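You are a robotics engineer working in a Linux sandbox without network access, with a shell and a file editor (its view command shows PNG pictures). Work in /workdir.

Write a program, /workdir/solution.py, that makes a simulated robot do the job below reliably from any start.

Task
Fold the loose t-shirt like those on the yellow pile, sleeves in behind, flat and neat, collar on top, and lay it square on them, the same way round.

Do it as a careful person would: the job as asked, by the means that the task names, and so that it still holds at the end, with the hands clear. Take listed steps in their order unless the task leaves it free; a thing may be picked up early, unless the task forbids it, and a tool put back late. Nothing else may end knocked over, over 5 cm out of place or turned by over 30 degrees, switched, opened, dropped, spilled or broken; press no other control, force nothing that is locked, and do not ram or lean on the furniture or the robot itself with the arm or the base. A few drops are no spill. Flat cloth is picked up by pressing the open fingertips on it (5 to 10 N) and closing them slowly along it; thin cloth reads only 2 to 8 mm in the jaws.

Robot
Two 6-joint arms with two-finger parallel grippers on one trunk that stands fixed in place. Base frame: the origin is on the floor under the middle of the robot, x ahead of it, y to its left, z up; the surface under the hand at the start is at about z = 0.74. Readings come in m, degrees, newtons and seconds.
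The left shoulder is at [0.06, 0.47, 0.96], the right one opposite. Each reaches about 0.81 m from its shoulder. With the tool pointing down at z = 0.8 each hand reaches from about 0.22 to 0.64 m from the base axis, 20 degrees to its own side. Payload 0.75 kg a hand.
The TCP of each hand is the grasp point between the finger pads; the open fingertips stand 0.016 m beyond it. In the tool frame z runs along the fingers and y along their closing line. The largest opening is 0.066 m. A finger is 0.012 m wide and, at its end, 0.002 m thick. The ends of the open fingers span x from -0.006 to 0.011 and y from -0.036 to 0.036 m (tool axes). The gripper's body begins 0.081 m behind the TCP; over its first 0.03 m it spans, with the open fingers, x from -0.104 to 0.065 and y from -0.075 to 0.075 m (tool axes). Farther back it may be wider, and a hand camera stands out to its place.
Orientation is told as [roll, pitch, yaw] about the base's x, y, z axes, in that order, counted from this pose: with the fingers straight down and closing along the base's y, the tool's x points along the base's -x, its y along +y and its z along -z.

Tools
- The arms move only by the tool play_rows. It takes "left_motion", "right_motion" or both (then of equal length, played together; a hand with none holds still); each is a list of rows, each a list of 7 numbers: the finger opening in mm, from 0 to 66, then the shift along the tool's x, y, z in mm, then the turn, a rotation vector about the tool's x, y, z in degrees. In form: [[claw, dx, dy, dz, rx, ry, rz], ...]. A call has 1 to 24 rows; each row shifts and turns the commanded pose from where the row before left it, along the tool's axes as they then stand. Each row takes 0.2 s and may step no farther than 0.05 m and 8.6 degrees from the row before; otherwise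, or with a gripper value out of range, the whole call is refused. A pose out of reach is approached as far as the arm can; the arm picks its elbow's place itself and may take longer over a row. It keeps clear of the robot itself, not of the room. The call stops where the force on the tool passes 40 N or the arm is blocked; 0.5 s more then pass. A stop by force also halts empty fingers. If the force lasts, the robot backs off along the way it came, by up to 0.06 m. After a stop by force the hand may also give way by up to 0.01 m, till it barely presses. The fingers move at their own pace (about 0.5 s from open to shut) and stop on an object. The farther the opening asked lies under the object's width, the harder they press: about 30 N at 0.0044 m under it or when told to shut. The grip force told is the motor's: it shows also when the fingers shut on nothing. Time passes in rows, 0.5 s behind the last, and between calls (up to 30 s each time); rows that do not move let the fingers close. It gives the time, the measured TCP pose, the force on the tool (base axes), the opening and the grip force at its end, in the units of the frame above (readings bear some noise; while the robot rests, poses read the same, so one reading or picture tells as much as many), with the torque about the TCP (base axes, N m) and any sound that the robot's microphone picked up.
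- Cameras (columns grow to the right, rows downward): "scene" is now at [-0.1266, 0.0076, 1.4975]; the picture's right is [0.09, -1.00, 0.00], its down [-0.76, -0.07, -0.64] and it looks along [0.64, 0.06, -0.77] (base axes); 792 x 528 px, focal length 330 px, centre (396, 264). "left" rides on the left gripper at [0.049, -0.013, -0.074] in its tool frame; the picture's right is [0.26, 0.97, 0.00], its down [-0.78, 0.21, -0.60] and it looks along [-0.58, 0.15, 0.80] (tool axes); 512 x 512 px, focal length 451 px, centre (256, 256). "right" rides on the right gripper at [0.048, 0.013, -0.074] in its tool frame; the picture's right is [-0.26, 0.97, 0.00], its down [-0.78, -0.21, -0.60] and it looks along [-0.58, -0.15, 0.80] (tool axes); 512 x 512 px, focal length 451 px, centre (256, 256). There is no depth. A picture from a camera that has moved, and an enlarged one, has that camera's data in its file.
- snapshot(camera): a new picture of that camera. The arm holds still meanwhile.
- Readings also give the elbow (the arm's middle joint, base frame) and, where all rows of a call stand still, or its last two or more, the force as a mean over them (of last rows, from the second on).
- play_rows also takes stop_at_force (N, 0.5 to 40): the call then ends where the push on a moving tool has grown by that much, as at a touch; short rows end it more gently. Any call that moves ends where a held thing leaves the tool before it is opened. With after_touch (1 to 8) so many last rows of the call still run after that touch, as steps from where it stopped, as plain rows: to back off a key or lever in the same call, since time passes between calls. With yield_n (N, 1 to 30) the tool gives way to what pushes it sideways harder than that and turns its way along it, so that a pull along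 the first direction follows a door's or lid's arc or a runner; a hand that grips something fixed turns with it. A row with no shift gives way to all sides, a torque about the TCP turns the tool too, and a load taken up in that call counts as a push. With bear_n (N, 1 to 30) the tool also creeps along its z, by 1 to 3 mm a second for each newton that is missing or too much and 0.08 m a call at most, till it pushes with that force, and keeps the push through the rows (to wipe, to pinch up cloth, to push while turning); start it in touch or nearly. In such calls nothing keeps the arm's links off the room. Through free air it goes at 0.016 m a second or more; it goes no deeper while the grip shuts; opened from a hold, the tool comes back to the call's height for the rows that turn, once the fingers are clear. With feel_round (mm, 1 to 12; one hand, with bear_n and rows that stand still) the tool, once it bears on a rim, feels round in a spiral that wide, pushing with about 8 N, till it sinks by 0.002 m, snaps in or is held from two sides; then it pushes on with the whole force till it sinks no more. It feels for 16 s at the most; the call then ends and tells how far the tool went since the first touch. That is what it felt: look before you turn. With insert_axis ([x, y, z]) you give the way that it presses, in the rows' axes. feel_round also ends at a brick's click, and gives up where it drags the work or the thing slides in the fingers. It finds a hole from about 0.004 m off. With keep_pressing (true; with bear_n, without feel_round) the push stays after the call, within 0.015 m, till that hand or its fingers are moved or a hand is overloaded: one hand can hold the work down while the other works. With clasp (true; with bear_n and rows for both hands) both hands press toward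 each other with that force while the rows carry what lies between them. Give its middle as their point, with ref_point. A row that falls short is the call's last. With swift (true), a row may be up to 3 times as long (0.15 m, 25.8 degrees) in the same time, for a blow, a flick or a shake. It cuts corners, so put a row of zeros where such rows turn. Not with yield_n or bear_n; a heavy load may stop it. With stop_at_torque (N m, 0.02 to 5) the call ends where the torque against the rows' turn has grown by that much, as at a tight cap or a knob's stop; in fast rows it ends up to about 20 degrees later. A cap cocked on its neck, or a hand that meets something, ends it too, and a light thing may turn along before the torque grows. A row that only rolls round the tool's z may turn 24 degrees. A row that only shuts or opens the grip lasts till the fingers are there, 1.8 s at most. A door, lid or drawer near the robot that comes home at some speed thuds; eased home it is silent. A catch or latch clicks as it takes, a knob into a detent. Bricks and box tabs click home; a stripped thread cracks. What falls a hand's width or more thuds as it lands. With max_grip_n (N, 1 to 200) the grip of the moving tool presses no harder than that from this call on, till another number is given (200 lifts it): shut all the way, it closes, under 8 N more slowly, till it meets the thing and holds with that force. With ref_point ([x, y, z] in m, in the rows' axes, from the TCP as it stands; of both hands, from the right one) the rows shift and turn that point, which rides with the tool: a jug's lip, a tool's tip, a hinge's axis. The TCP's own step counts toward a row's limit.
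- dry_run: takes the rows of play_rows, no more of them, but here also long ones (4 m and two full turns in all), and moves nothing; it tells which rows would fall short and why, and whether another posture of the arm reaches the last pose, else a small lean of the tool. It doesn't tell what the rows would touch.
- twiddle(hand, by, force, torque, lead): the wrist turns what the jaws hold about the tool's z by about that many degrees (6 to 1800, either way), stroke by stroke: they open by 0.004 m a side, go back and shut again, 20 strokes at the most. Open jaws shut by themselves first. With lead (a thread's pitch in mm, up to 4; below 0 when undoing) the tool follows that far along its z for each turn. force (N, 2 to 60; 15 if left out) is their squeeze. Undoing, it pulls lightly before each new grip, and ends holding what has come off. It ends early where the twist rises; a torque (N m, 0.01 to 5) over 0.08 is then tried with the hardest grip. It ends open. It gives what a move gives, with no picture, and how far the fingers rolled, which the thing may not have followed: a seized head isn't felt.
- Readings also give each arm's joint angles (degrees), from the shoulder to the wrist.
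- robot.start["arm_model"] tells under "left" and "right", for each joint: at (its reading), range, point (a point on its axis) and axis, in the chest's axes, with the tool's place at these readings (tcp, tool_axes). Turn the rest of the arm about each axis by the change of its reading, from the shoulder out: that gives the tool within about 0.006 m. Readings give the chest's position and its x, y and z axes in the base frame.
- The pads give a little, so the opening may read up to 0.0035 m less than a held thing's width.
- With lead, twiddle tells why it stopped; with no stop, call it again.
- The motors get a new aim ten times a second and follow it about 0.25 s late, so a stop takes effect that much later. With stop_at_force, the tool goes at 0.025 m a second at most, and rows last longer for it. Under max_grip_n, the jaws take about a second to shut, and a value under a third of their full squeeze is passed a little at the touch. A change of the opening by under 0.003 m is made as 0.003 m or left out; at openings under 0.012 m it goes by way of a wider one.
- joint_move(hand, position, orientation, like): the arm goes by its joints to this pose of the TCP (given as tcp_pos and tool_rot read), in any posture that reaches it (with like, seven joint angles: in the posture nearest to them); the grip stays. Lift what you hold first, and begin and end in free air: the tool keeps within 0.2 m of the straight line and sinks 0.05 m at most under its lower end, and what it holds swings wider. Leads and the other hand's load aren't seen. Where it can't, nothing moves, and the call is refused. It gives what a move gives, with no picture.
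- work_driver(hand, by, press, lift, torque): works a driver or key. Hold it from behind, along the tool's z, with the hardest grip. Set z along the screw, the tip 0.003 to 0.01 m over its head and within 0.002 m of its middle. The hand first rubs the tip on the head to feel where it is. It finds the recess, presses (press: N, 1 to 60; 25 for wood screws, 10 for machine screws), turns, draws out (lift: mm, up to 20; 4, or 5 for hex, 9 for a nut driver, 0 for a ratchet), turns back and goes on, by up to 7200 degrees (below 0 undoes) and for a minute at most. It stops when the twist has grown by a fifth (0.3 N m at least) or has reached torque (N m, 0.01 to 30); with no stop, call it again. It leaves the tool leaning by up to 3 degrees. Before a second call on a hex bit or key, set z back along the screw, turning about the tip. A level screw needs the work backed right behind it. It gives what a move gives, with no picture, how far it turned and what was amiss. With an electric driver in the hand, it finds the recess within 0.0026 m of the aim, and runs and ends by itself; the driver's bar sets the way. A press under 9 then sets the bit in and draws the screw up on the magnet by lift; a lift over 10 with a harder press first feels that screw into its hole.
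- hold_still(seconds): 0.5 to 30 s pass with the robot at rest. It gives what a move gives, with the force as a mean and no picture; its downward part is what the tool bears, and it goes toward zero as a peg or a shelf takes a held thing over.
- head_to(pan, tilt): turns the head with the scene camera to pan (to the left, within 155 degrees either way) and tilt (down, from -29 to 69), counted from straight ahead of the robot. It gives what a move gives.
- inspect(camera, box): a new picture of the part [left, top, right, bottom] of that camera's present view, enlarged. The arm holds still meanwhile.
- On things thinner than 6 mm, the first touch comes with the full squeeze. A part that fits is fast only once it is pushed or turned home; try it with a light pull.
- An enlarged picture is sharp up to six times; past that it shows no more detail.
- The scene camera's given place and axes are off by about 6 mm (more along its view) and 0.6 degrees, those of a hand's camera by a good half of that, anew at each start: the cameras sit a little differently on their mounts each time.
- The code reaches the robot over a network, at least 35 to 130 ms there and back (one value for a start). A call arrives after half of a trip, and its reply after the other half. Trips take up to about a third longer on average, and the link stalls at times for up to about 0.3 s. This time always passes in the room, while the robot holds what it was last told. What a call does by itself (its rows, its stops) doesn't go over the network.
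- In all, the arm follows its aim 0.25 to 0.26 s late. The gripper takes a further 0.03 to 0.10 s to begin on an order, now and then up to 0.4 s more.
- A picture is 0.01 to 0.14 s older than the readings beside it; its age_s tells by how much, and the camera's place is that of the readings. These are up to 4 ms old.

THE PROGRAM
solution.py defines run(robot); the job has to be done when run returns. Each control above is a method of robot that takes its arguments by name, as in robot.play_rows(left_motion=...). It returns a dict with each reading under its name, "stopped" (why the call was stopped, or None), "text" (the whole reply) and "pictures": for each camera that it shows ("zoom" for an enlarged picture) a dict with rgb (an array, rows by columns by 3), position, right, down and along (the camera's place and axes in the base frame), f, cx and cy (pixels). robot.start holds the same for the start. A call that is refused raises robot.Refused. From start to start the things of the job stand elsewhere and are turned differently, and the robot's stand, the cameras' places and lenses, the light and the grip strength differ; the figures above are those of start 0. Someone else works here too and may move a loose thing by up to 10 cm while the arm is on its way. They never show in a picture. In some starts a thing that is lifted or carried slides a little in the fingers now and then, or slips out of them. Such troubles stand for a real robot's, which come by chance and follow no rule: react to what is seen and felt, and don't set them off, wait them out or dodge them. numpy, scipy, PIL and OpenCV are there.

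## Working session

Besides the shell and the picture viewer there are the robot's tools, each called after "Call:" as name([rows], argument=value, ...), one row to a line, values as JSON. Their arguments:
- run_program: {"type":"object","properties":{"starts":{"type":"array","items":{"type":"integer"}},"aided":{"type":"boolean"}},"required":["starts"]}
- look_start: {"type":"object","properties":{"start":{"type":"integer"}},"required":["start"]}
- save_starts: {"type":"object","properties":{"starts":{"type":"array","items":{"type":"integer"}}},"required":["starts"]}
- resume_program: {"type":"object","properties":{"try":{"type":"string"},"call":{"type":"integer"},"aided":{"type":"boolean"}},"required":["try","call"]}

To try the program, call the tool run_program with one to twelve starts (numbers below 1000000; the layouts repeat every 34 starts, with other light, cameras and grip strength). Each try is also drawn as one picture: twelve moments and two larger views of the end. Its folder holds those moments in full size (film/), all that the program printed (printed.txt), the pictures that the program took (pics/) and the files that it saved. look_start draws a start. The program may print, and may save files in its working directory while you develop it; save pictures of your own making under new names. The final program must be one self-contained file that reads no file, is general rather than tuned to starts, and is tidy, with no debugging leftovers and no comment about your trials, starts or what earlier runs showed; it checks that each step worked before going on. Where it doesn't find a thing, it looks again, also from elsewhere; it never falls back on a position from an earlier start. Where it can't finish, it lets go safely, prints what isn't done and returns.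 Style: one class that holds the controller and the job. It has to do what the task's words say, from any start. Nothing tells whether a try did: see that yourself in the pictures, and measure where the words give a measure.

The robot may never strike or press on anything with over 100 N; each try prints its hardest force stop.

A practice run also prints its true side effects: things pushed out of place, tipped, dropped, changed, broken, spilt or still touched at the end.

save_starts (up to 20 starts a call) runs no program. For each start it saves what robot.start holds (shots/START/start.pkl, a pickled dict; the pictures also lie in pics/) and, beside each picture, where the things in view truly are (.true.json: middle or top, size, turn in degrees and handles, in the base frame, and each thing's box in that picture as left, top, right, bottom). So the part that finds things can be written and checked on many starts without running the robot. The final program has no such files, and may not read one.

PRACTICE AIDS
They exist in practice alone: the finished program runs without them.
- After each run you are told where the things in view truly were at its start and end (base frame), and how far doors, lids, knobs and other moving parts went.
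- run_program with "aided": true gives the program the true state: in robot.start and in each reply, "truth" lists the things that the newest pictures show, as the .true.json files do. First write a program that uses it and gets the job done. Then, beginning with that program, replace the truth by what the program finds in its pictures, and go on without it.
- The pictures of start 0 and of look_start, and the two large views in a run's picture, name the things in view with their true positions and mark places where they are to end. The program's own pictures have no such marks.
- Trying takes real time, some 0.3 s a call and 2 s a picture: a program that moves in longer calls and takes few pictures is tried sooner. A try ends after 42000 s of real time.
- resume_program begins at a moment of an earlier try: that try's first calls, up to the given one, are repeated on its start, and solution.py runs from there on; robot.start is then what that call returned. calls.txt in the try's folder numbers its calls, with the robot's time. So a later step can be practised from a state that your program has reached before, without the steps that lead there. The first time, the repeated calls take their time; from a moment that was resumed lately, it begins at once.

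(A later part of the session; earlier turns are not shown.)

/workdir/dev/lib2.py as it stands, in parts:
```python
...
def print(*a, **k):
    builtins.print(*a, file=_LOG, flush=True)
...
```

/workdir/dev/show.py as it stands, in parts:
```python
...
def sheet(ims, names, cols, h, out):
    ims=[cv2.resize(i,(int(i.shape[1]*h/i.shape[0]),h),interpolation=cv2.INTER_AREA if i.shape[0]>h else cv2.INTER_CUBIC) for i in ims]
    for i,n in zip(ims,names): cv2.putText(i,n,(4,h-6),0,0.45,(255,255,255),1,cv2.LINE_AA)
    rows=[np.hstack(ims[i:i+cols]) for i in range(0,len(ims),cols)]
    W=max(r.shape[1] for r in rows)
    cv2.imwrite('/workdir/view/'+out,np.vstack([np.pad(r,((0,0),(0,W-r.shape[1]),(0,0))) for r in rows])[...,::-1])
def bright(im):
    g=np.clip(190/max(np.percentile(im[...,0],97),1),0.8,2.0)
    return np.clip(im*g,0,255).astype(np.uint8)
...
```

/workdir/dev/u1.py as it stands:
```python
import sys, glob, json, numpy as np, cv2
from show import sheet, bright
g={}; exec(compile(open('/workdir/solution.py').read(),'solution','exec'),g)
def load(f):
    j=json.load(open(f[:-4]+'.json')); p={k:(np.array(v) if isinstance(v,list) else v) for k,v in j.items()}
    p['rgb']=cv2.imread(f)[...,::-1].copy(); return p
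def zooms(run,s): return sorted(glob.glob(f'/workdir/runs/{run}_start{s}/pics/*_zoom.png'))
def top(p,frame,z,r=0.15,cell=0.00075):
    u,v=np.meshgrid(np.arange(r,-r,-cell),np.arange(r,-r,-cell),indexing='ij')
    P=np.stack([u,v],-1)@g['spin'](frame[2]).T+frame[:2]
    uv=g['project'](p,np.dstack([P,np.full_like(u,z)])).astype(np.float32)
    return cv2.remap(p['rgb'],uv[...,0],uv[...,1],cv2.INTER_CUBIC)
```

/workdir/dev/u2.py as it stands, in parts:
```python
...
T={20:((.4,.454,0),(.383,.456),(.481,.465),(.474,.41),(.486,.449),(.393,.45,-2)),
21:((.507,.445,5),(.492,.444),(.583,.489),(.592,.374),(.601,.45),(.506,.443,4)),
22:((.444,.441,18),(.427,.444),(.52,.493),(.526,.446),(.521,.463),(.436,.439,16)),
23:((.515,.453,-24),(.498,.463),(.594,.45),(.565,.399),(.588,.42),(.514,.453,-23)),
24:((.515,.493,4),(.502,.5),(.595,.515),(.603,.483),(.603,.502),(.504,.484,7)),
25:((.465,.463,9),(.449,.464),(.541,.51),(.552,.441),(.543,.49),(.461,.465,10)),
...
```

View /workdir/view/a.png

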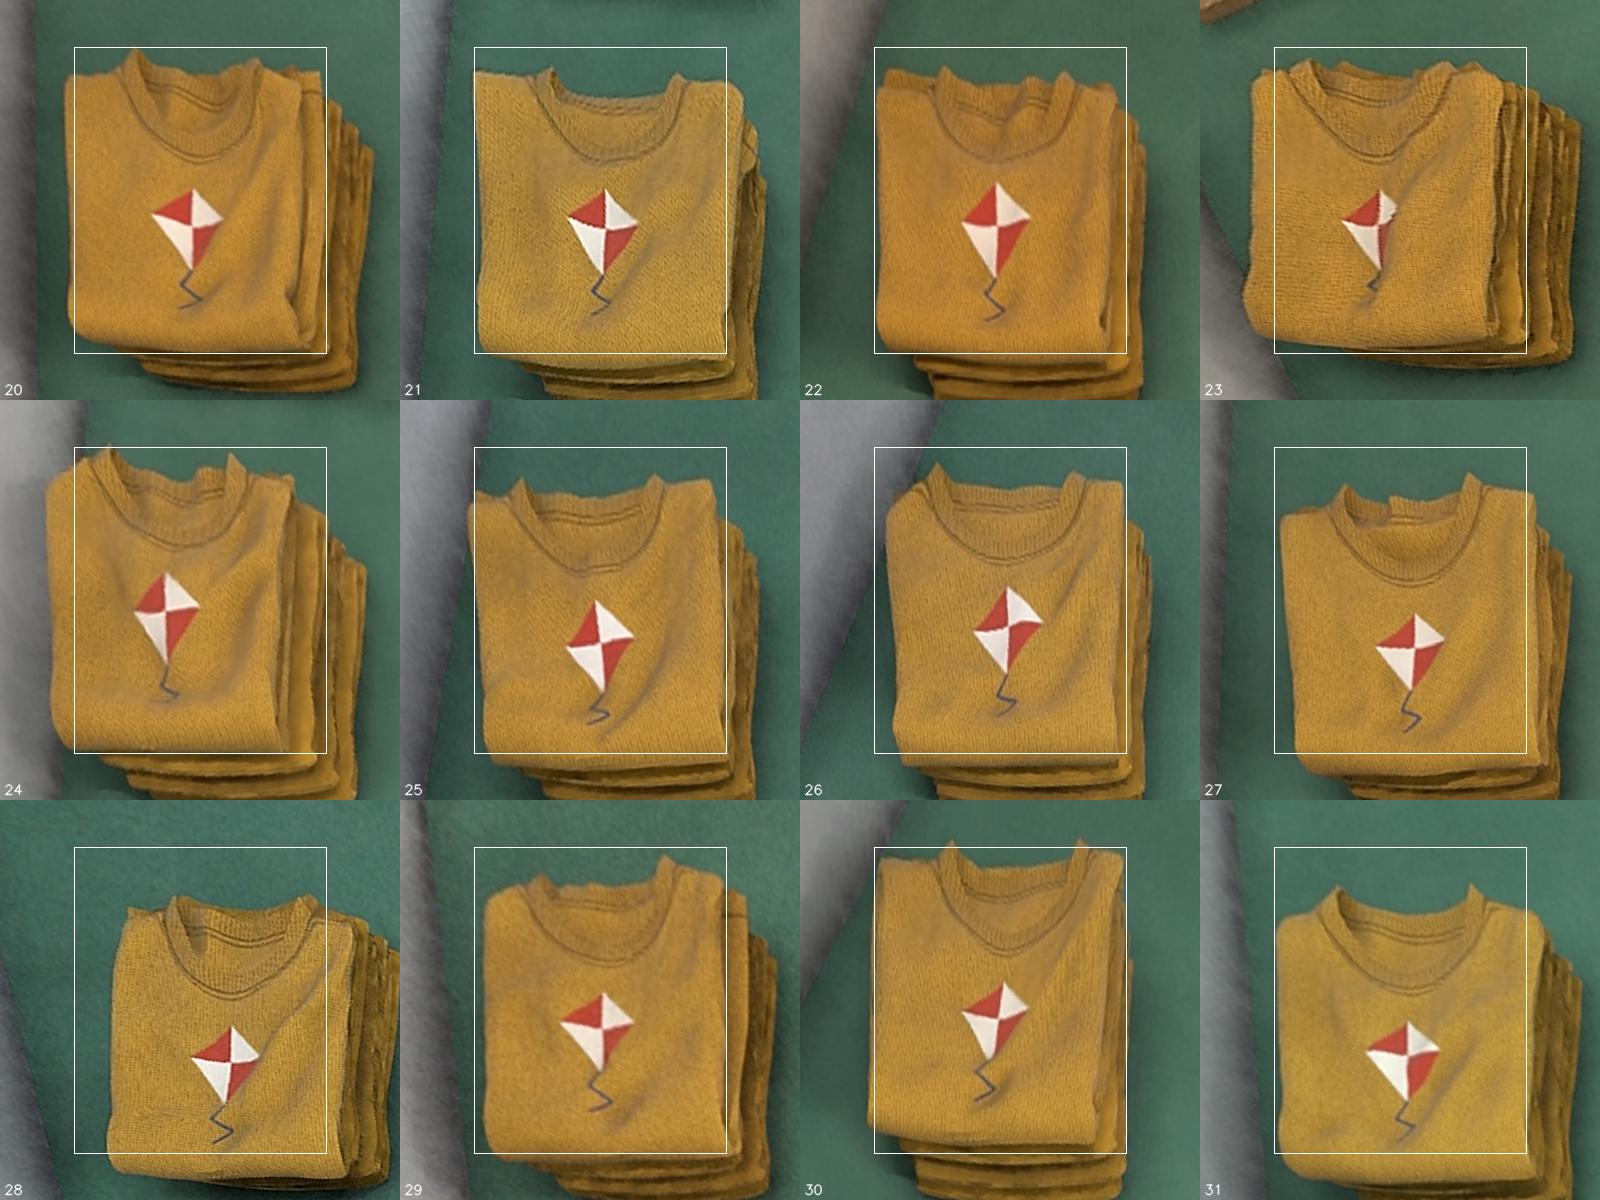

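```bash
cd /workdir/dev; cat > u3.py <<'E'
from u2 import *
ims=[];names=[]
for s in map(int,sys.argv[1:]):
    t=T[s]; Z=zooms('020',s)
    for f,F,z in ((Z[0],t[5],0.800),(Z[-1],t[0],0.816)):
        im=bright(top(load(f),np.array(F,float),z,0.15,0.00075))
        for k in range(0,400,40):
            pass
        for mm in range(-140,141,20):
            p=int(round(200-mm/0.75))
            cv2.line(im,(0,p),(8,p),(255,255,255),1); cv2.putText(im,str(mm),(10,p+4),0,0.33,(255,255,255)); cv2.line(im,(196,p),(204,p),(0,0,255),1)
            cv2.line(im,(p,0),(p,8),(255,255,255),1)
        ims.append(im); names.append(f'      {s}')
sheet(ims,names,4,400,'a.png')
E
python3 u3.py 28 23 22 20 21 25
```

```text
(no output)
```

View /workdir/view/a.png

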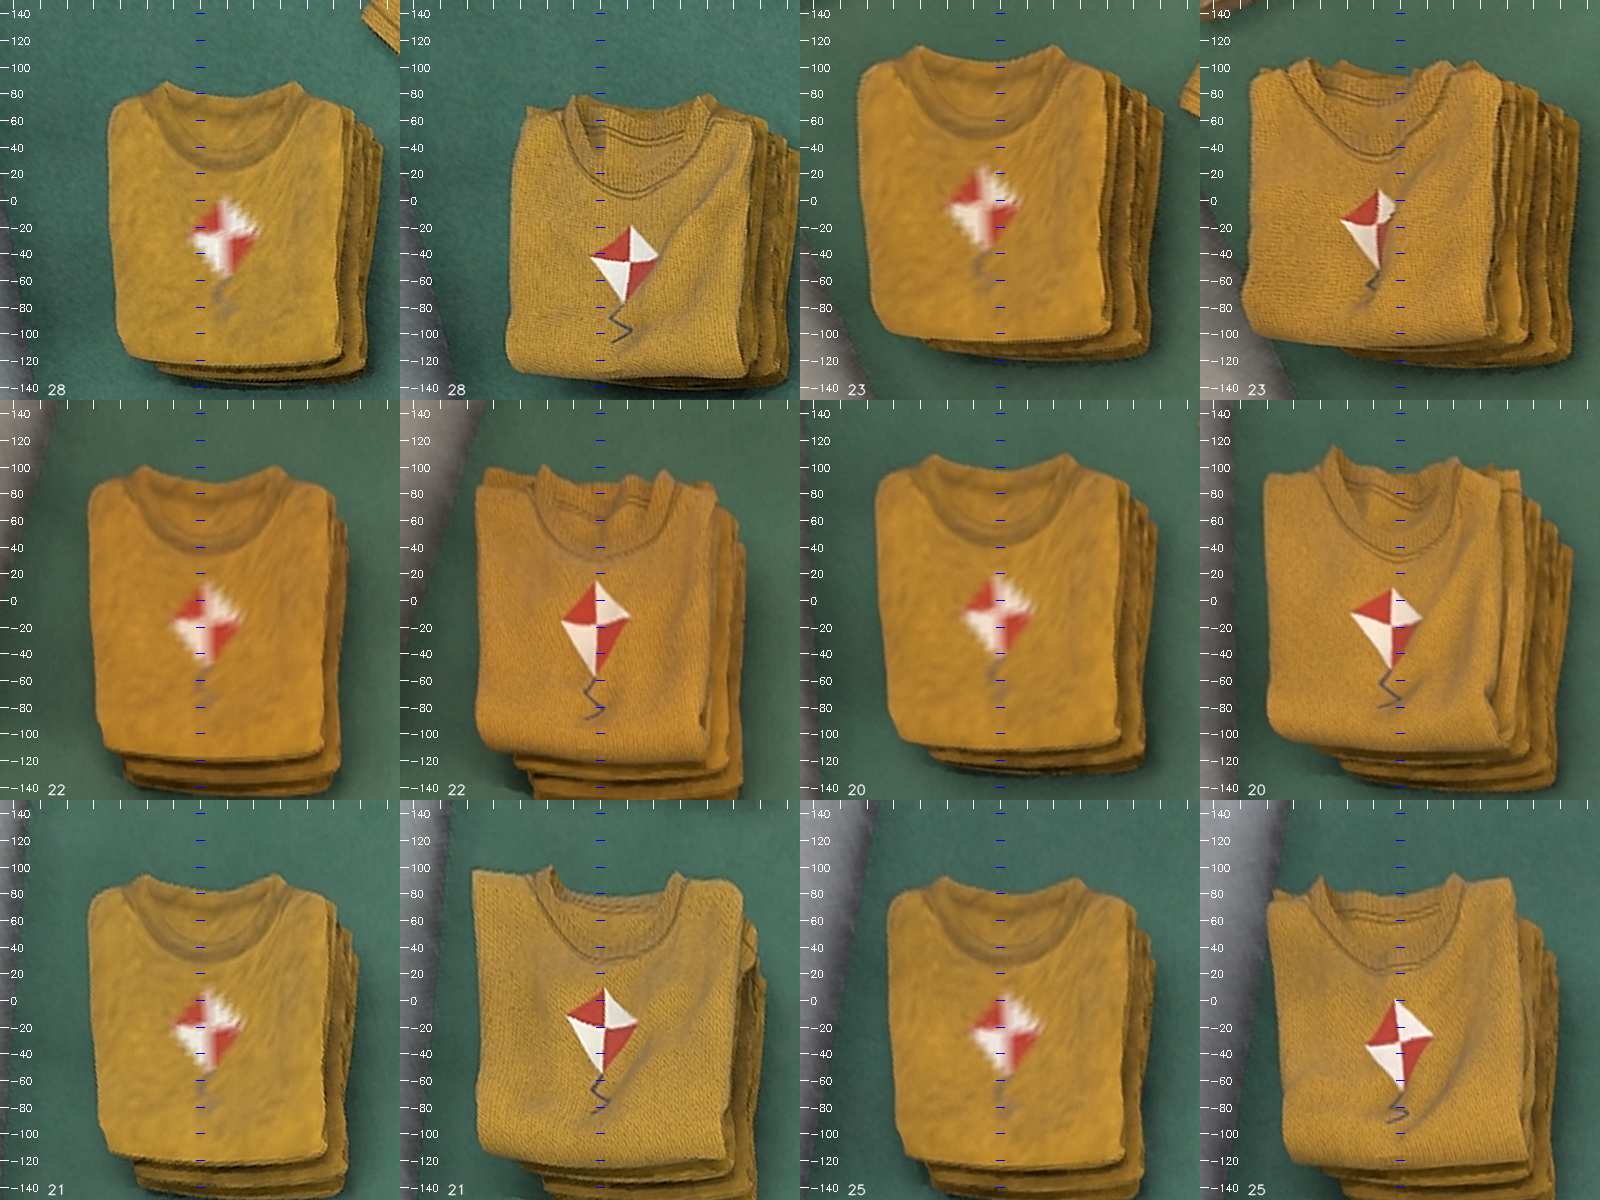

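```bash
cd /workdir/dev; python3 u3.py 24 26 27 29 30 31; cd ../runs; for s in 20 21 22 23 24 25 26 27 28 29 30 31; do echo -n "$s: "; ls 020_start$s/pics | grep png | tail -n +5 | sed 's/.*_//; s/\(.\).*/\1/' | tr -d '\n'; echo; done; head -c 600 020_start20/calls.txt | tail -c 100; grep -c . 020_start2*/calls.txt | head -3; grep -hv "play_rows$\|inspect$\|snapshot$\|head_to$" 020_start*/calls.txt | head
```

```text
20: zlrzzzzzlrzzzzzzzlrzzzzzzzzlrzzzzzzzzzzzlrzzzzzzzzzzzzz
21: zlrzzzlrzzzzzzlrzzzzzzzzlrzzzzzzzzzlrzzzzzzzzzzzz
22: zlrzzzlrzzzzzzzlrzzzzzzzzlrzzzzzzzzzzzzlrzzzzzzzzzzz
23: zlrzzzzzlrzzzzzzzzzzlrzzzzzzzzlrzzzzzzzzzzzlrzzzzzzzzzzzzzz
24: zlrzzzzzlrzzzzzzzlrzzzzzzzzlrzzzzzzzzzzzzzlrzzzzzzzzzzzzz
25: zlrzzzlrzzzzzzlrzzzzzzzzlrzzzzzzzzzzzlrzzzzzzzzzzzzzzz
26: zlrzzzlrzzzzzzzzzzlrzzzzzzzzlrzzzzzzzzzzzzzlrzzzzzzzzzzzzzz
27: zlrzzzlrzzzzzzzzzlrzzzzzzzzlrzzzzzzzzzzzlrzzzzzzzzzzz
28: zlrzzzzzlrzzzzzzzzzzlrzzzzzzzzlrzzzzzzzzzzzlrzzzzzzzzzzzz
29: zlrzzzlrzzzzzzzzlrzzzzzzzzzlrzzzzzzzzzzzzlrzzzzzzzzzzzz
30: zlrzzzlrzzzzzzlrzzzzzzzzlrzzzzzzzzzlrzzzzzzzzzzzzzzzz
31: zlrzzzlrzzzzzzzlrzzzzzzzlrzzzzzzzzzzzlrzzzzzzzzzzz
28 60.5 s play_rows
29 63.8 s play_rows
30 63.9 s inspect
31 65.0 s play_rows
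32 65.0 s inspect
33 6020_start20/calls.txt:153
020_start21/calls.txt:136
020_start22/calls.txt:145
```

View /workdir/view/a.png

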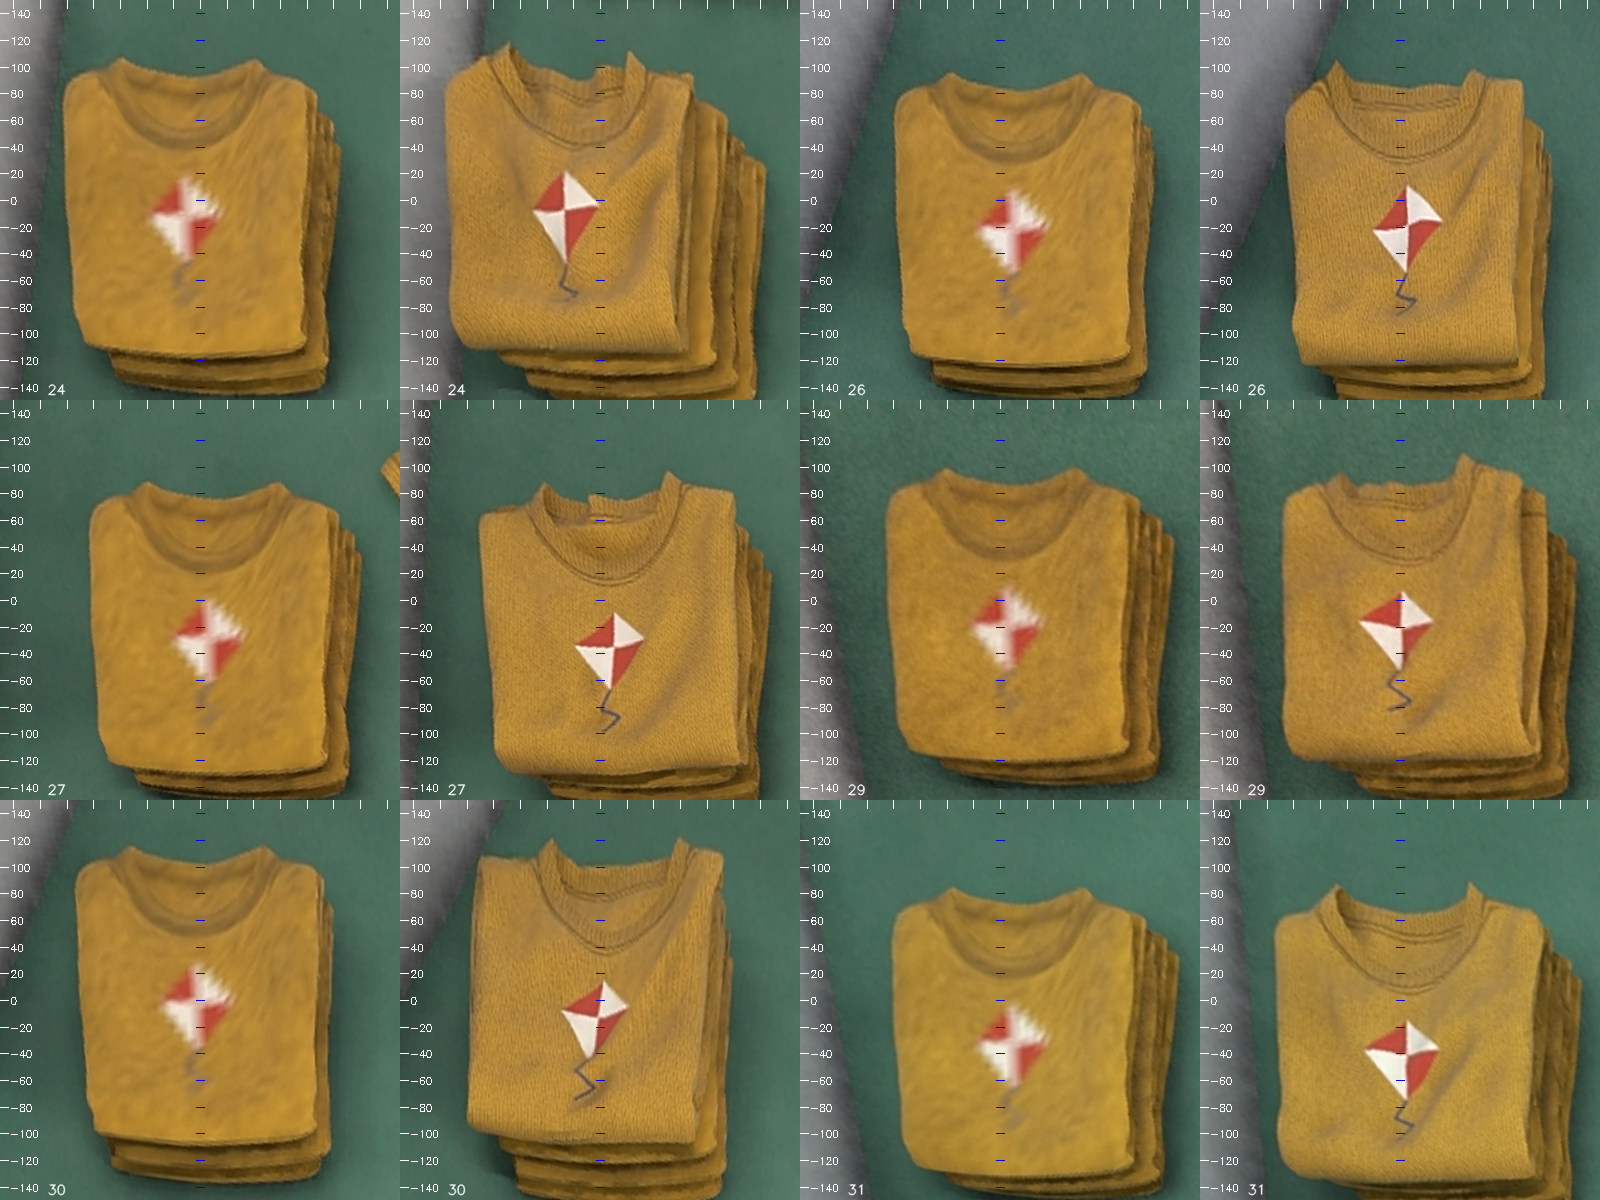

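```bash
cd /workdir/runs; grep "truth" 019_start35/log.txt | tail -1; python3 - <<'E'
import pickle,glob
f=sorted(glob.glob('/workdir/runs/019_start35/v*_Plook.pkl'))[-1]
for t in pickle.load(open(f,'rb'))['truth']:
    if 'shirt' in t['name']: print(t)
E
ls /workdir/start0/pics /workdir/shots/0/pics; cat /workdir/shots/0/pics/000_scene.true.json | head -c 1500
```

```text
   truth {'centre': [0.467, 0.425, 0.814], 'corners': [[0.367, 0.513, 0.811], [0.374, 0.352, 0.82], [0.565, 0.332, 0.816], [0.565, 0.519, 0.813]], 'top_z': 0.836, 'own_corners': [[0.562, 0.45, 0.812], [0.554, 0.401, 0.811], [0.518, 0.419, 0.812], [0.503, 0.377, 0.811]], 'lies_open': 0.26, 'neck': [0.571, 0.423, 0.81]}
{'name': 'loose t-shirt', 'centre': [0.467, 0.425, 0.814], 'corners': [[0.367, 0.513, 0.811], [0.374, 0.352, 0.82], [0.565, 0.332, 0.816], [0.565, 0.519, 0.813]], 'top_z': 0.836, 'own_corners': [[0.562, 0.45, 0.812], [0.554, 0.401, 0.811], [0.518, 0.419, 0.812], [0.503, 0.377, 0.811]], 'lies_open': 0.26, 'neck': [0.571, 0.423, 0.81]}
{'name': 'folded t-shirt', 'centre': [0.484, 0.425, 0.792], 'size': [0.189, 0.229, 0.021], 'yaw': -88.0, 'tilt': 0, 'foot_top_z': [0.782, 0.802]}
{'name': 'folded t-shirt', 'centre': [0.49, 0.422, 0.771], 'size': [0.189, 0.229, 0.021], 'yaw': -87.0, 'tilt': 0, 'foot_top_z': [0.758, 0.783]}
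{'name': 'folded t-shirt', 'centre': [0.494, 0.425, 0.75], 'size': [0.189, 0.229, 0.021], 'yaw': -89.0, 'tilt': 0, 'foot_top_z': [0.738, 0.762]}
/workdir/shots/0/pics:
000_left.json
000_left.png
000_left.true.json
000_right.json
000_right.png
000_right.true.json
000_scene.json
000_scene.png
000_scene.true.json

/workdir/start0/pics:
000_left.json
000_left.png
000_right.json
000_right.png
000_scene.json
000_scene.png
{"time_s": 0.0, "things": [{"name": "loose t-shirt", "centre": [0.479, 0.049, 0.742], "corners": [[0.234, 0.194, 0.742], [0.263, -0.138, 0.742], [0.616, -0.193, 0.743], [0.572, 0.31, 0.743]], "top_z": 0.748, "own_corners": [[0.263, -0.138, 0.742], [0.234, 0.194, 0.742], [0.572, 0.31, 0.743], [0.616, -0.193, 0.743]], "lies_open": 1.0, "neck": [0.681, 0.066, 0.742], "box": [321, 219, 485, 341]}, {"name": "folded t-shirt", "centre": [0.484, 0.467, 0.792], "size": [0.189, 0.229, 0.021], "yaw": -77.0, "tilt": 0, "foot_top_z": [0.782, 0.802], "box": [226, 221, 296, 279]}, {"name": "folded t-shirt", "centre": [0.49, 0.464, 0.771], "size": [0.189, 0.229, 0.021], "yaw": -76.0, "tilt": 0, "foot_top_z": [0.758, 0.783], "box": [233, 228, 299, 283]}]}
```

```bash
cd /workdir/dev; cat > u4.py <<'E'
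import pickle,glob,sys,re,numpy as np
from u1 import g
for d in sorted(glob.glob(f'/workdir/runs/{sys.argv[1]}_start*'),key=lambda d:int(d.split('start')[1])):
    fs=sorted(glob.glob(d+'/v*_Plook.pkl'),key=lambda f:int(f.split('/v')[-1].split('_')[0]))
    tr=pickle.load(open(fs[-1],'rb'))['truth']
    L=[t for t in tr if 'loose' in t['name']][0]; P=max([t for t in tr if t['name']=='folded t-shirt'],key=lambda t:t['centre'][2])
    F=np.r_[P['centre'][:2],P['yaw']+90]; l=lambda p:(1000*g['local'](F,p)).round().astype(int)
    c=l(L['corners']); c=c[np.lexsort((c[:,1],c[:,0]>0))]
    log=open(d+'/log.txt').read()
    ln=[round(1000*float(x)) for x in re.findall(r'^length .*\) (0\.\d+)$',log,re.M)]
    print(d[-2:],'len',ln,'mid',l(L['centre']),'fold',c[:2].tolist(),'front',c[2:].tolist(),'neck',l(L['neck']),'hem',l(L['own_corners'])[:2,0],'top',round(1000*(L['top_z']-.802)))
E
python3 u4.py 019; grep "^length\|^drawn" ../runs/019_start35/log.txt; grep "^folded" ../runs/019_start3[569]/log.txt | tail -12;  grep "^miss\|^lead" ../runs/019_start3[569]/log.txt | cut -c17-
```

```text
35 len [239] mid [-17   1] fold [[-112, -69], [-114, 92]] front [[78, -96], [84, 91]] neck [87 -5] hem [79 69] top 34
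36 len [235] mid [-18  -4] fold [[-112, -91], [-113, 86]] front [[81, -94], [91, 81]] neck [ 80 -10] hem [81 80] top 31
39 len [237] mid [-16   0] fold [[-112, -87], [-113, 89]] front [[87, -90], [93, 84]] neck [85  1] hem [83 81] top 42
41 len [236, 235, 232] mid [-13   4] fold [[-116, -82], [-111, 95]] front [[83, -98], [88, 100]] neck [97  4] hem [80 77] top 29
45 len [233, 233, 232] mid [-13   2] fold [[-113, -85], [-111, 92]] front [[86, -95], [85, 100]] neck [92 -1] hem [87 84] top 31
46 len [236] mid [-20  -3] fold [[-121, -87], [-113, 89]] front [[79, -97], [95, 72]] neck [80 -4] hem [81 75] top 29
47 len [236] mid [-21   7] fold [[-115, -76], [-114, 98]] front [[65, -97], [88, 101]] neck [83 -5] hem [75 75] top 28
48 len [231] mid [-18  -7] fold [[-109, -94], [-115, 71]] front [[92, -88], [84, 84]] neck [82  2] hem [75 79] top 35
50 len [236] mid [-11  -7] fold [[-101, -93], [-108, 82]] front [[94, -94], [96, 77]] neck [90  0] hem [83 79] top 32
51 len [235] mid [-25  -8] fold [[-80, -113], [-130, 41]] front [[105, -61], [31, 111]] neck [77 28] hem [ 2 80] top 35
drawn 0.22890040102439804 (np.float64(-0.09557370516226461), np.float64(0.13869545627870095), np.float64(-0.011320507402076026))
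length (np.float64(-0.10021646163590463), np.float64(0.12971345558537764), np.float64(-0.011210999355539326)) 0.2389119179146056
../runs/019_start36/log.txt:folded [ 0.379  0.037 89.498] [-208.6   85.2 -215.2  -85.2  212.2  -92.5  211.6   92.4]
../runs/019_start36/log.txt:folded [0.508 0.009 1.863] [-213.3   79.7 -216.2  -79.7  213.3  -90.   216.2   90. ]
../runs/019_start36/log.txt:folded [0.518 0.01  1.314] [-101.8   84.  -113.8  -83.8  106.6  -91.8  109.    91.7]
../runs/019_start36/log.txt:folded [0.518 0.01  1.233] [-102.3   84.2 -113.2  -84.1  106.4  -91.8  109.1   91.6]
../runs/019_start36/log.txt:folded [  0.438  -0.082 175.318] [-112.6   82.7 -118.7  -82.6  114.8  -93.1  116.5   93.1]
../runs/019_start36/log.txt:folded [  0.451  -0.146 179.797] [-113.2   81.1 -118.7  -81.   114.2  -93.9  117.7   93.9]
../runs/019_start39/log.txt:folded [ 0.351  0.041 87.004] [-216.7   87.5 -212.7  -87.5  214.   -90.3  215.3   90.3]
../runs/019_start39/log.txt:folded [0.497 0.013 3.454] [-216.9   78.8 -216.4  -78.8  216.8  -90.   216.5   90. ]
../runs/019_start39/log.txt:folded [0.497 0.009 2.51 ] [-109.    85.2 -108.4  -85.2  110.   -90.5  107.4   90.5]
../runs/019_start39/log.txt:folded [0.497 0.009 2.471] [-108.6   85.1 -108.7  -85.1  110.   -90.6  107.3   90.5]
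../runs/019_start39/log.txt:folded [  0.423  -0.084 169.544] [-118.1   83.9 -114.8  -83.8  120.4  -92.5  112.5   92.4]
../runs/019_start39/log.txt:folded [  0.445  -0.125 179.595] [-118.6   83.7 -114.8  -83.7  118.7  -92.9  114.7   92.9]
t35/log.txt:miss [-21.6  -1.2] False [6.3 0.8] 1
t35/log.txt:lead [ 5.  11.6] 6
t35/log.txt:miss [-21.1  -1.2] False [6.4 0.4] 1
t35/log.txt:lead [10.2 12. ] 6
t35/log.txt:miss [-20.2  -1.3] False [4.9 0.3] 0
t36/log.txt:miss [-30.8   0.1] False [ 2.7 -7. ] 5
t36/log.txt:miss [-47.   -0.7] False [21.5 15.7] 2
t36/log.txt:lead [4.9 1.6] 1
t36/log.txt:miss [-33.4   1. ] False [5.8 2.9] 2
t36/log.txt:lead [9.5 4. ] 1
t36/log.txt:miss [-30.8   1.7] False [1.96  0.899] 1
t39/log.txt:miss [-29.6  11.8] False [0.28  2.499] 10
t39/log.txt:miss [-45.4   4.9] False [18.7 23.6] 1
t39/log.txt:lead [ 0.3 17.4] -4
t39/log.txt:miss [-29.3   4.8] False [2.6 8.2] 0
t39/log.txt:lead [ 2.3 23.9] -4
t39/log.txt:miss [-25.    4.3] False [-1.   3.1] 1Traceback (most recent call last):
  File "/workdir/dev/u4.py", line 5, in <module>
    tr=pickle.load(open(fs[-1],'rb'))['truth']
                        ~~^^^^
IndexError: list index out of range
```

```bash
cd /workdir/dev; cat > u5.py <<'E'
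import pickle,glob,sys,re,numpy as np
from u1 import g, top
from show import sheet, bright
ims=[];names=[]
for d in sorted(glob.glob(f'/workdir/runs/{sys.argv[1]}_start*'),key=lambda d:int(d.split('start')[1])):
    key=lambda f:int(f.split('/v')[-1].split('_')[0])
    fs=sorted(glob.glob(d+'/v*_Llook.pkl'),key=key)
    if not fs: continue
    out=d[-2:]
    for f in (fs[0],fs[-1]):
        D=pickle.load(open(f,'rb')); L=[t for t in D['truth'] if 'loose' in t['name']][0]
        c=np.array(L['corners'])[:,:2]; n=np.array(L['neck'])[:2]; o=np.argsort(np.linalg.norm(c-n,axis=1))
        ax=c[o[:2]].mean(0)-c[o[2:]].mean(0); F=np.r_[c[o[2:]].mean(0),np.degrees(np.arctan2(ax[1],ax[0]))]
        l=lambda p:(1000*g['local'](F,p)).round().astype(int)
        out+=f" | front {l(c[o[:2]])[:,0]} neck {l(n)[0]} hem {l(L['own_corners'])[:2,0]} top {round(1000*(L['top_z']-.741))}"
    print(out)
    ims.append(bright(top(D['pic'],np.r_[L['centre'][:2],0],0.755,0.15,0.001))); names.append(d[-2:])
sheet(ims,names,6,270,'a.png')
E
python3 u5.py 019
```

```text
35 | front [209 208] neck 216 hem [182 177] top 37 | front [208 208] neck 216 hem [183 175] top 34
36 | front [207 208] neck 215 hem [186 190] top 48 | front [203 205] neck 212 hem [184 187] top 41
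39 | front [203 204] neck 212 hem [186 190] top 49 | front [204 204] neck 212 hem [186 184] top 44
41 | front [213 213] neck 222 hem [184 182] top 43 | front [213 212] neck 223 hem [186 182] top 34
45 | front [206 208] neck 215 hem [184 188] top 50 | front [206 208] neck 215 hem [183 182] top 42
46 | front [202 204] neck 210 hem [191 181] top 42 | front [201 202] neck 210 hem [190 181] top 39
47 | front [205 209] neck 215 hem [187 192] top 44 | front [206 211] neck 217 hem [189 192] top 37
48 | front [207 210] neck 218 hem [191 185] top 40 | front [205 209] neck 216 hem [188 184] top 40
50 | front [212 212] neck 219 hem [193 184] top 40 | front [212 213] neck 220 hem [192 180] top 37
51 | front [208 212] neck 221 hem [181 182] top 42 | front [208 209] neck 219 hem [177 179] top 40
53 | front [213 214] neck 221 hem [187 184] top 48 | front [215 215] neck 223 hem [188 181] top 44
```

View /workdir/view/a.png

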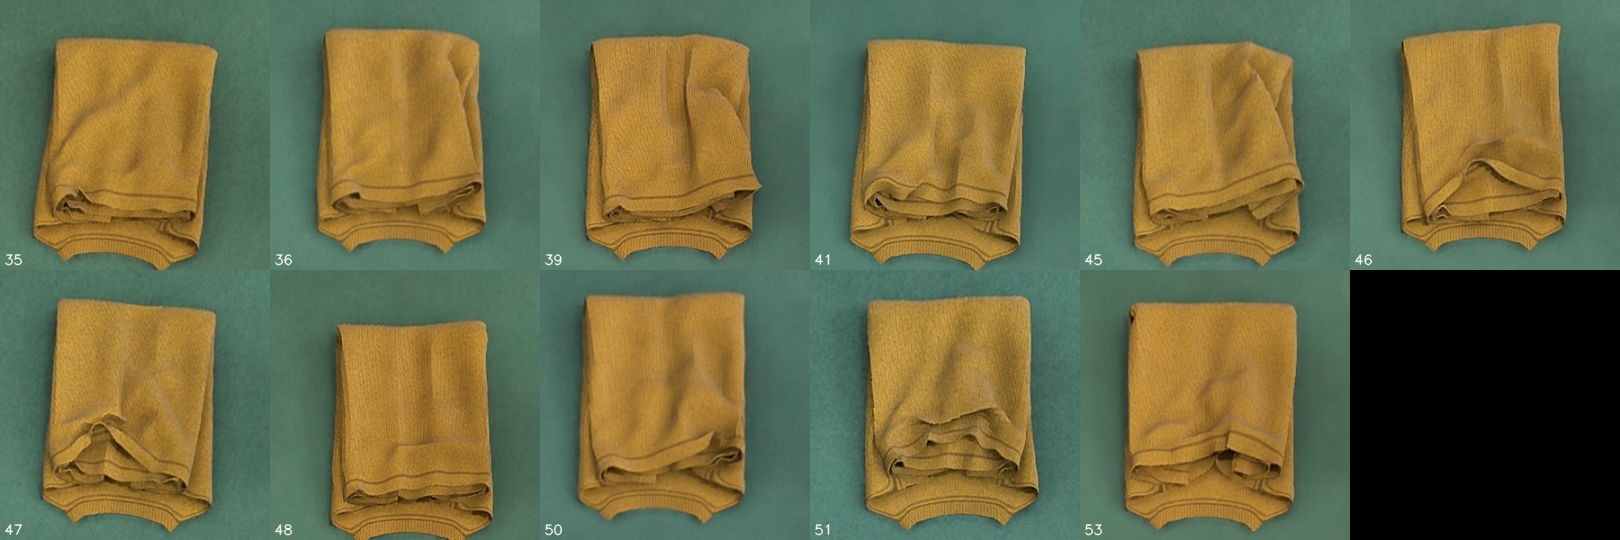

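```bash
cd /workdir/runs; cp ../solution.py ../dev/solution20.py; cp ../dev/core.py ../dev/core20.py; cp ../dev/job.py ../dev/job20.py; for r in $(ls | sed 's/_start.*//' | sort -u); do n=$(ls -d ${r}_* | wc -l); d=$(ls -d ${r}_* | head -1); [ -f $d/log.txt ] && echo "$r n=$n $(grep -o 't=[0-9]* real=[0-9]*' $d/log.txt | tail -1)"; done; grep "^felt\|^top" 019_start3[569]/log.txt; grep -B2 -A14 "Slook" 019_start35/log.txt | cut -c1-260
```

```text
004 n=6 
005 n=10 
006 n=12 
007 n=12 t=57 real=1118
008 n=12 t=168 real=3236
009 n=12 t=229 real=4584
010 n=12 t=230 real=5520
011 n=12 t=290 real=5786
012 n=12 t=171 real=3920
013 n=12 t=295 real=5188
014 n=12 t=251 real=5789
015 n=12 t=245 real=4590
016 n=12 t=249 real=5804
017 n=12 t=266 real=6012
018 n=12 t=328 real=8006
019 n=12 t=244 real=5558
019_start35/log.txt:top 0.05375583488461155
019_start35/log.txt:felt [70.2 77.9]
019_start36/log.txt:top 0.05290792447916226
019_start36/log.txt:felt [72.8 70.3]
019_start39/log.txt:top 0.05464070403449128
019_start39/log.txt:felt [70.3 67.2]
  #126 n=6 l:[0.495 0.273 0.903] e=[ -4  -1 -13] F=[ 0  0 -3] g=39.7 r:[0.465 0.111 0.89 ] e=[ -2   1 -26] F=[-1  0 -3] g=40.3 
  #127 n=11 l:[0.282 0.49  1.038] e=[ 2  0 -7] F=[-1  0 -3] g=39.7 r:[ 0.305 -0.294  1.031] e=[ 5  6 -4] F=[3 2 2] g=37.4 
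== v64 Slook call=128 t=179 real=4006
   truth {'centre': [0.384, 0.205, 0.815], 'corners': [[0.277, 0.154, 0.814], [0.458, 0.104, 0.808], [0.501, 0.272, 0.809], [0.305, 0.311, 0.809]], 'top_z': 0.841, 'own_corners': [[0.483, 0.209, 0.812], [0.466, 0.163, 0.81], [0.433, 0.189, 0.813], [0.41, 0.152
   piles [([0.402, 0.201, 0.792], -10), ([0.403, 0.188, 0.771], -9), ([0.409, 0.193, 0.75], -11)]
  #129 n=11 l:[0.451 0.266 0.929] e=[-6  2  4] F=[-5  2 -1] g=23.7 r:[0.433 0.134 0.929] e=[ 2 -2  4] F=[-5 -8 -1] g=24.4 
  #130 n=5 l:[0.35  0.258 0.847] e=[ 3 -4  8] F=[1 0 2] g=23.7 r:[0.333 0.186 0.847] e=[1 3 9] F=[0 2 2] g=24.4 
  #131 n=1 l:[0.35  0.257 0.84 ] e=[ 3 -5  9] F=[0 0 2] g=23.7 r:[0.334 0.186 0.838] e=[1 3 7] F=[0 0 2] g=24.4 
  #132 n=1 l:[0.35  0.257 0.832] e=[ 3 -4  8] F=[1 1 2] g=23.7 r:[0.333 0.187 0.833] e=[1 4 9] F=[0 2 2] g=24.4 
  #133 n=1 l:[0.35  0.257 0.826] e=[ 3 -5  9] F=[1 1 1] g=23.7 r:[0.333 0.186 0.822] e=[1 3 5] F=[-3 -6  2] g=24.4 
  #134 n=1 l:[0.35  0.257 0.819] e=[ 3 -5  9] F=[ 1 -1  1] g=23.7 r:[0.334 0.188 0.82 ] e=[2 5 9] F=[1 2 4] g=24.4 
  #135 n=1 l:[0.35  0.257 0.814] e=[ 3 -5 11] F=[1 1 5] g=23.7 
  #136 n=1 l:[0.352 0.256 0.811] e=[ 5 -6 15] F=[-5  2 16] g=23.5 
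felt [70.2 77.9]
  #137 n=2 l:[0.343 0.26  0.861] e=[ -4  -2 -10] F=[-1  1 -4] g=23.7 r:[0.333 0.182 0.85 ] e=[  1  -1 -28] F=[ 0  0 -2] g=24.4 
  #138 n=20 l:[0.525 0.276 0.854] e=[ -6  -2 -17] F=[-1 -1 -3] g=23.7 r:[0.341 0.222 0.849] e=[  0  -3 -30] F=[ 0  0 -3] g=24.4 
  #139 n=24 r:[0.491 0.092 0.827] e=[ -3  -1 -30] F=[ 0  1 -2] g=23.5 l:[0.336 0.221 0.814] e=[-2  1 -5] F=[ 3  0 -3] g=23.7 
```

```bash
cd /workdir/dev; cat > u6.py <<'E'
import pickle,glob,sys,re,numpy as np
from u1 import g, top
from show import sheet, bright
key=lambda f:int(f.split('/v')[-1].split('_')[0])
def state(f):
    D=pickle.load(open(f,'rb')); tr=D['truth']
    L=[t for t in tr if 'loose' in t['name']]; P=[t for t in tr if t['name']=='folded t-shirt']
    if not L or not P: return None
    L=L[0]; P=max(P,key=lambda t:t['centre'][2])
    F=np.r_[P['centre'][:2],P['yaw']+90]; l=lambda p:(1000*g['local'](F,p)).round().astype(int)
    c=l(L['corners']); c=c[np.lexsort((c[:,1],c[:,0]>0))]
    return D,F,f"mid {l(L['centre'])[0]},{l(L['centre'])[1]} fold {c[0,0]},{c[1,0]} front {c[2,0]},{c[3,0]} neck {l(L['neck'])[0]} hem {round(l(L['own_corners'])[:2,0].mean())} top {round(1000*(L['top_z']-.802))}"
if __name__=='__main__':
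  for d in sorted(glob.glob(f'/workdir/runs/{sys.argv[1]}_start*'),key=lambda d:int(d.split('start')[1])):
    out=[]
    for pat in sys.argv[2:]:
        for f in sorted(glob.glob(d+f'/v*_{pat}.pkl'),key=key)[:1]:
            s=state(f); out.append(s[2] if s else '-')
    print(d.split('start')[1],' | '.join(out))
E
python3 u6.py 019 Slook Clook
```

```text
35 mid -18,1 fold -115,-115 front 72,85 neck 87 hem 74 top 39 | mid -17,0 fold -105,-114 front 78,83 neck 87 hem 74 top 35
36 mid -18,-3 fold -112,-114 front 81,94 neck 79 hem 81 top 41 | mid -19,-4 fold -113,-112 front 80,91 neck 79 hem 81 top 31
39 mid -15,1 fold -112,-111 front 86,94 neck 88 hem 82 top 43 | mid -16,-1 fold -112,-113 front 86,93 neck 85 hem 81 top 42
41 mid -13,4 fold -115,-113 front 80,82 neck 98 hem 78 top 37 | mid -13,4 fold -116,-112 front 84,86 neck 97 hem 78 top 29
45 mid -13,2 fold -113,-111 front 82,86 neck 91 hem 84 top 34 | mid -13,2 fold -114,-110 front 84,85 neck 92 hem 85 top 30
46 mid -21,-2 fold -121,-114 front 83,94 neck 79 hem 76 top 36 | mid -21,-2 fold -121,-113 front 79,95 neck 80 hem 78 top 29
47 mid -19,7 fold -111,-110 front 64,89 neck 85 hem 76 top 39 | mid -21,7 fold -116,-112 front 64,88 neck 83 hem 75 top 28
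48 mid -18,-7 fold -109,-117 front 90,83 neck 82 hem 77 top 41 | mid -19,-7 fold -110,-116 front 90,83 neck 82 hem 77 top 35
50 mid -11,-6 fold -107,-111 front 82,95 neck 92 hem 82 top 43 | mid -11,-7 fold -98,-109 front 94,96 neck 90 hem 82 top 32
51 mid -21,2 fold -77,-119 front 101,42 neck 86 hem 41 top 45 | mid -24,-2 fold -74,-127 front 104,35 neck 77 hem 42 top 36
52 
53 mid -15,3 fold -113,-107 front 83,86 neck 89 hem 78 top 40 | mid -14,2 fold -107,-104 front 88,88 neck 88 hem 78 top 32
```

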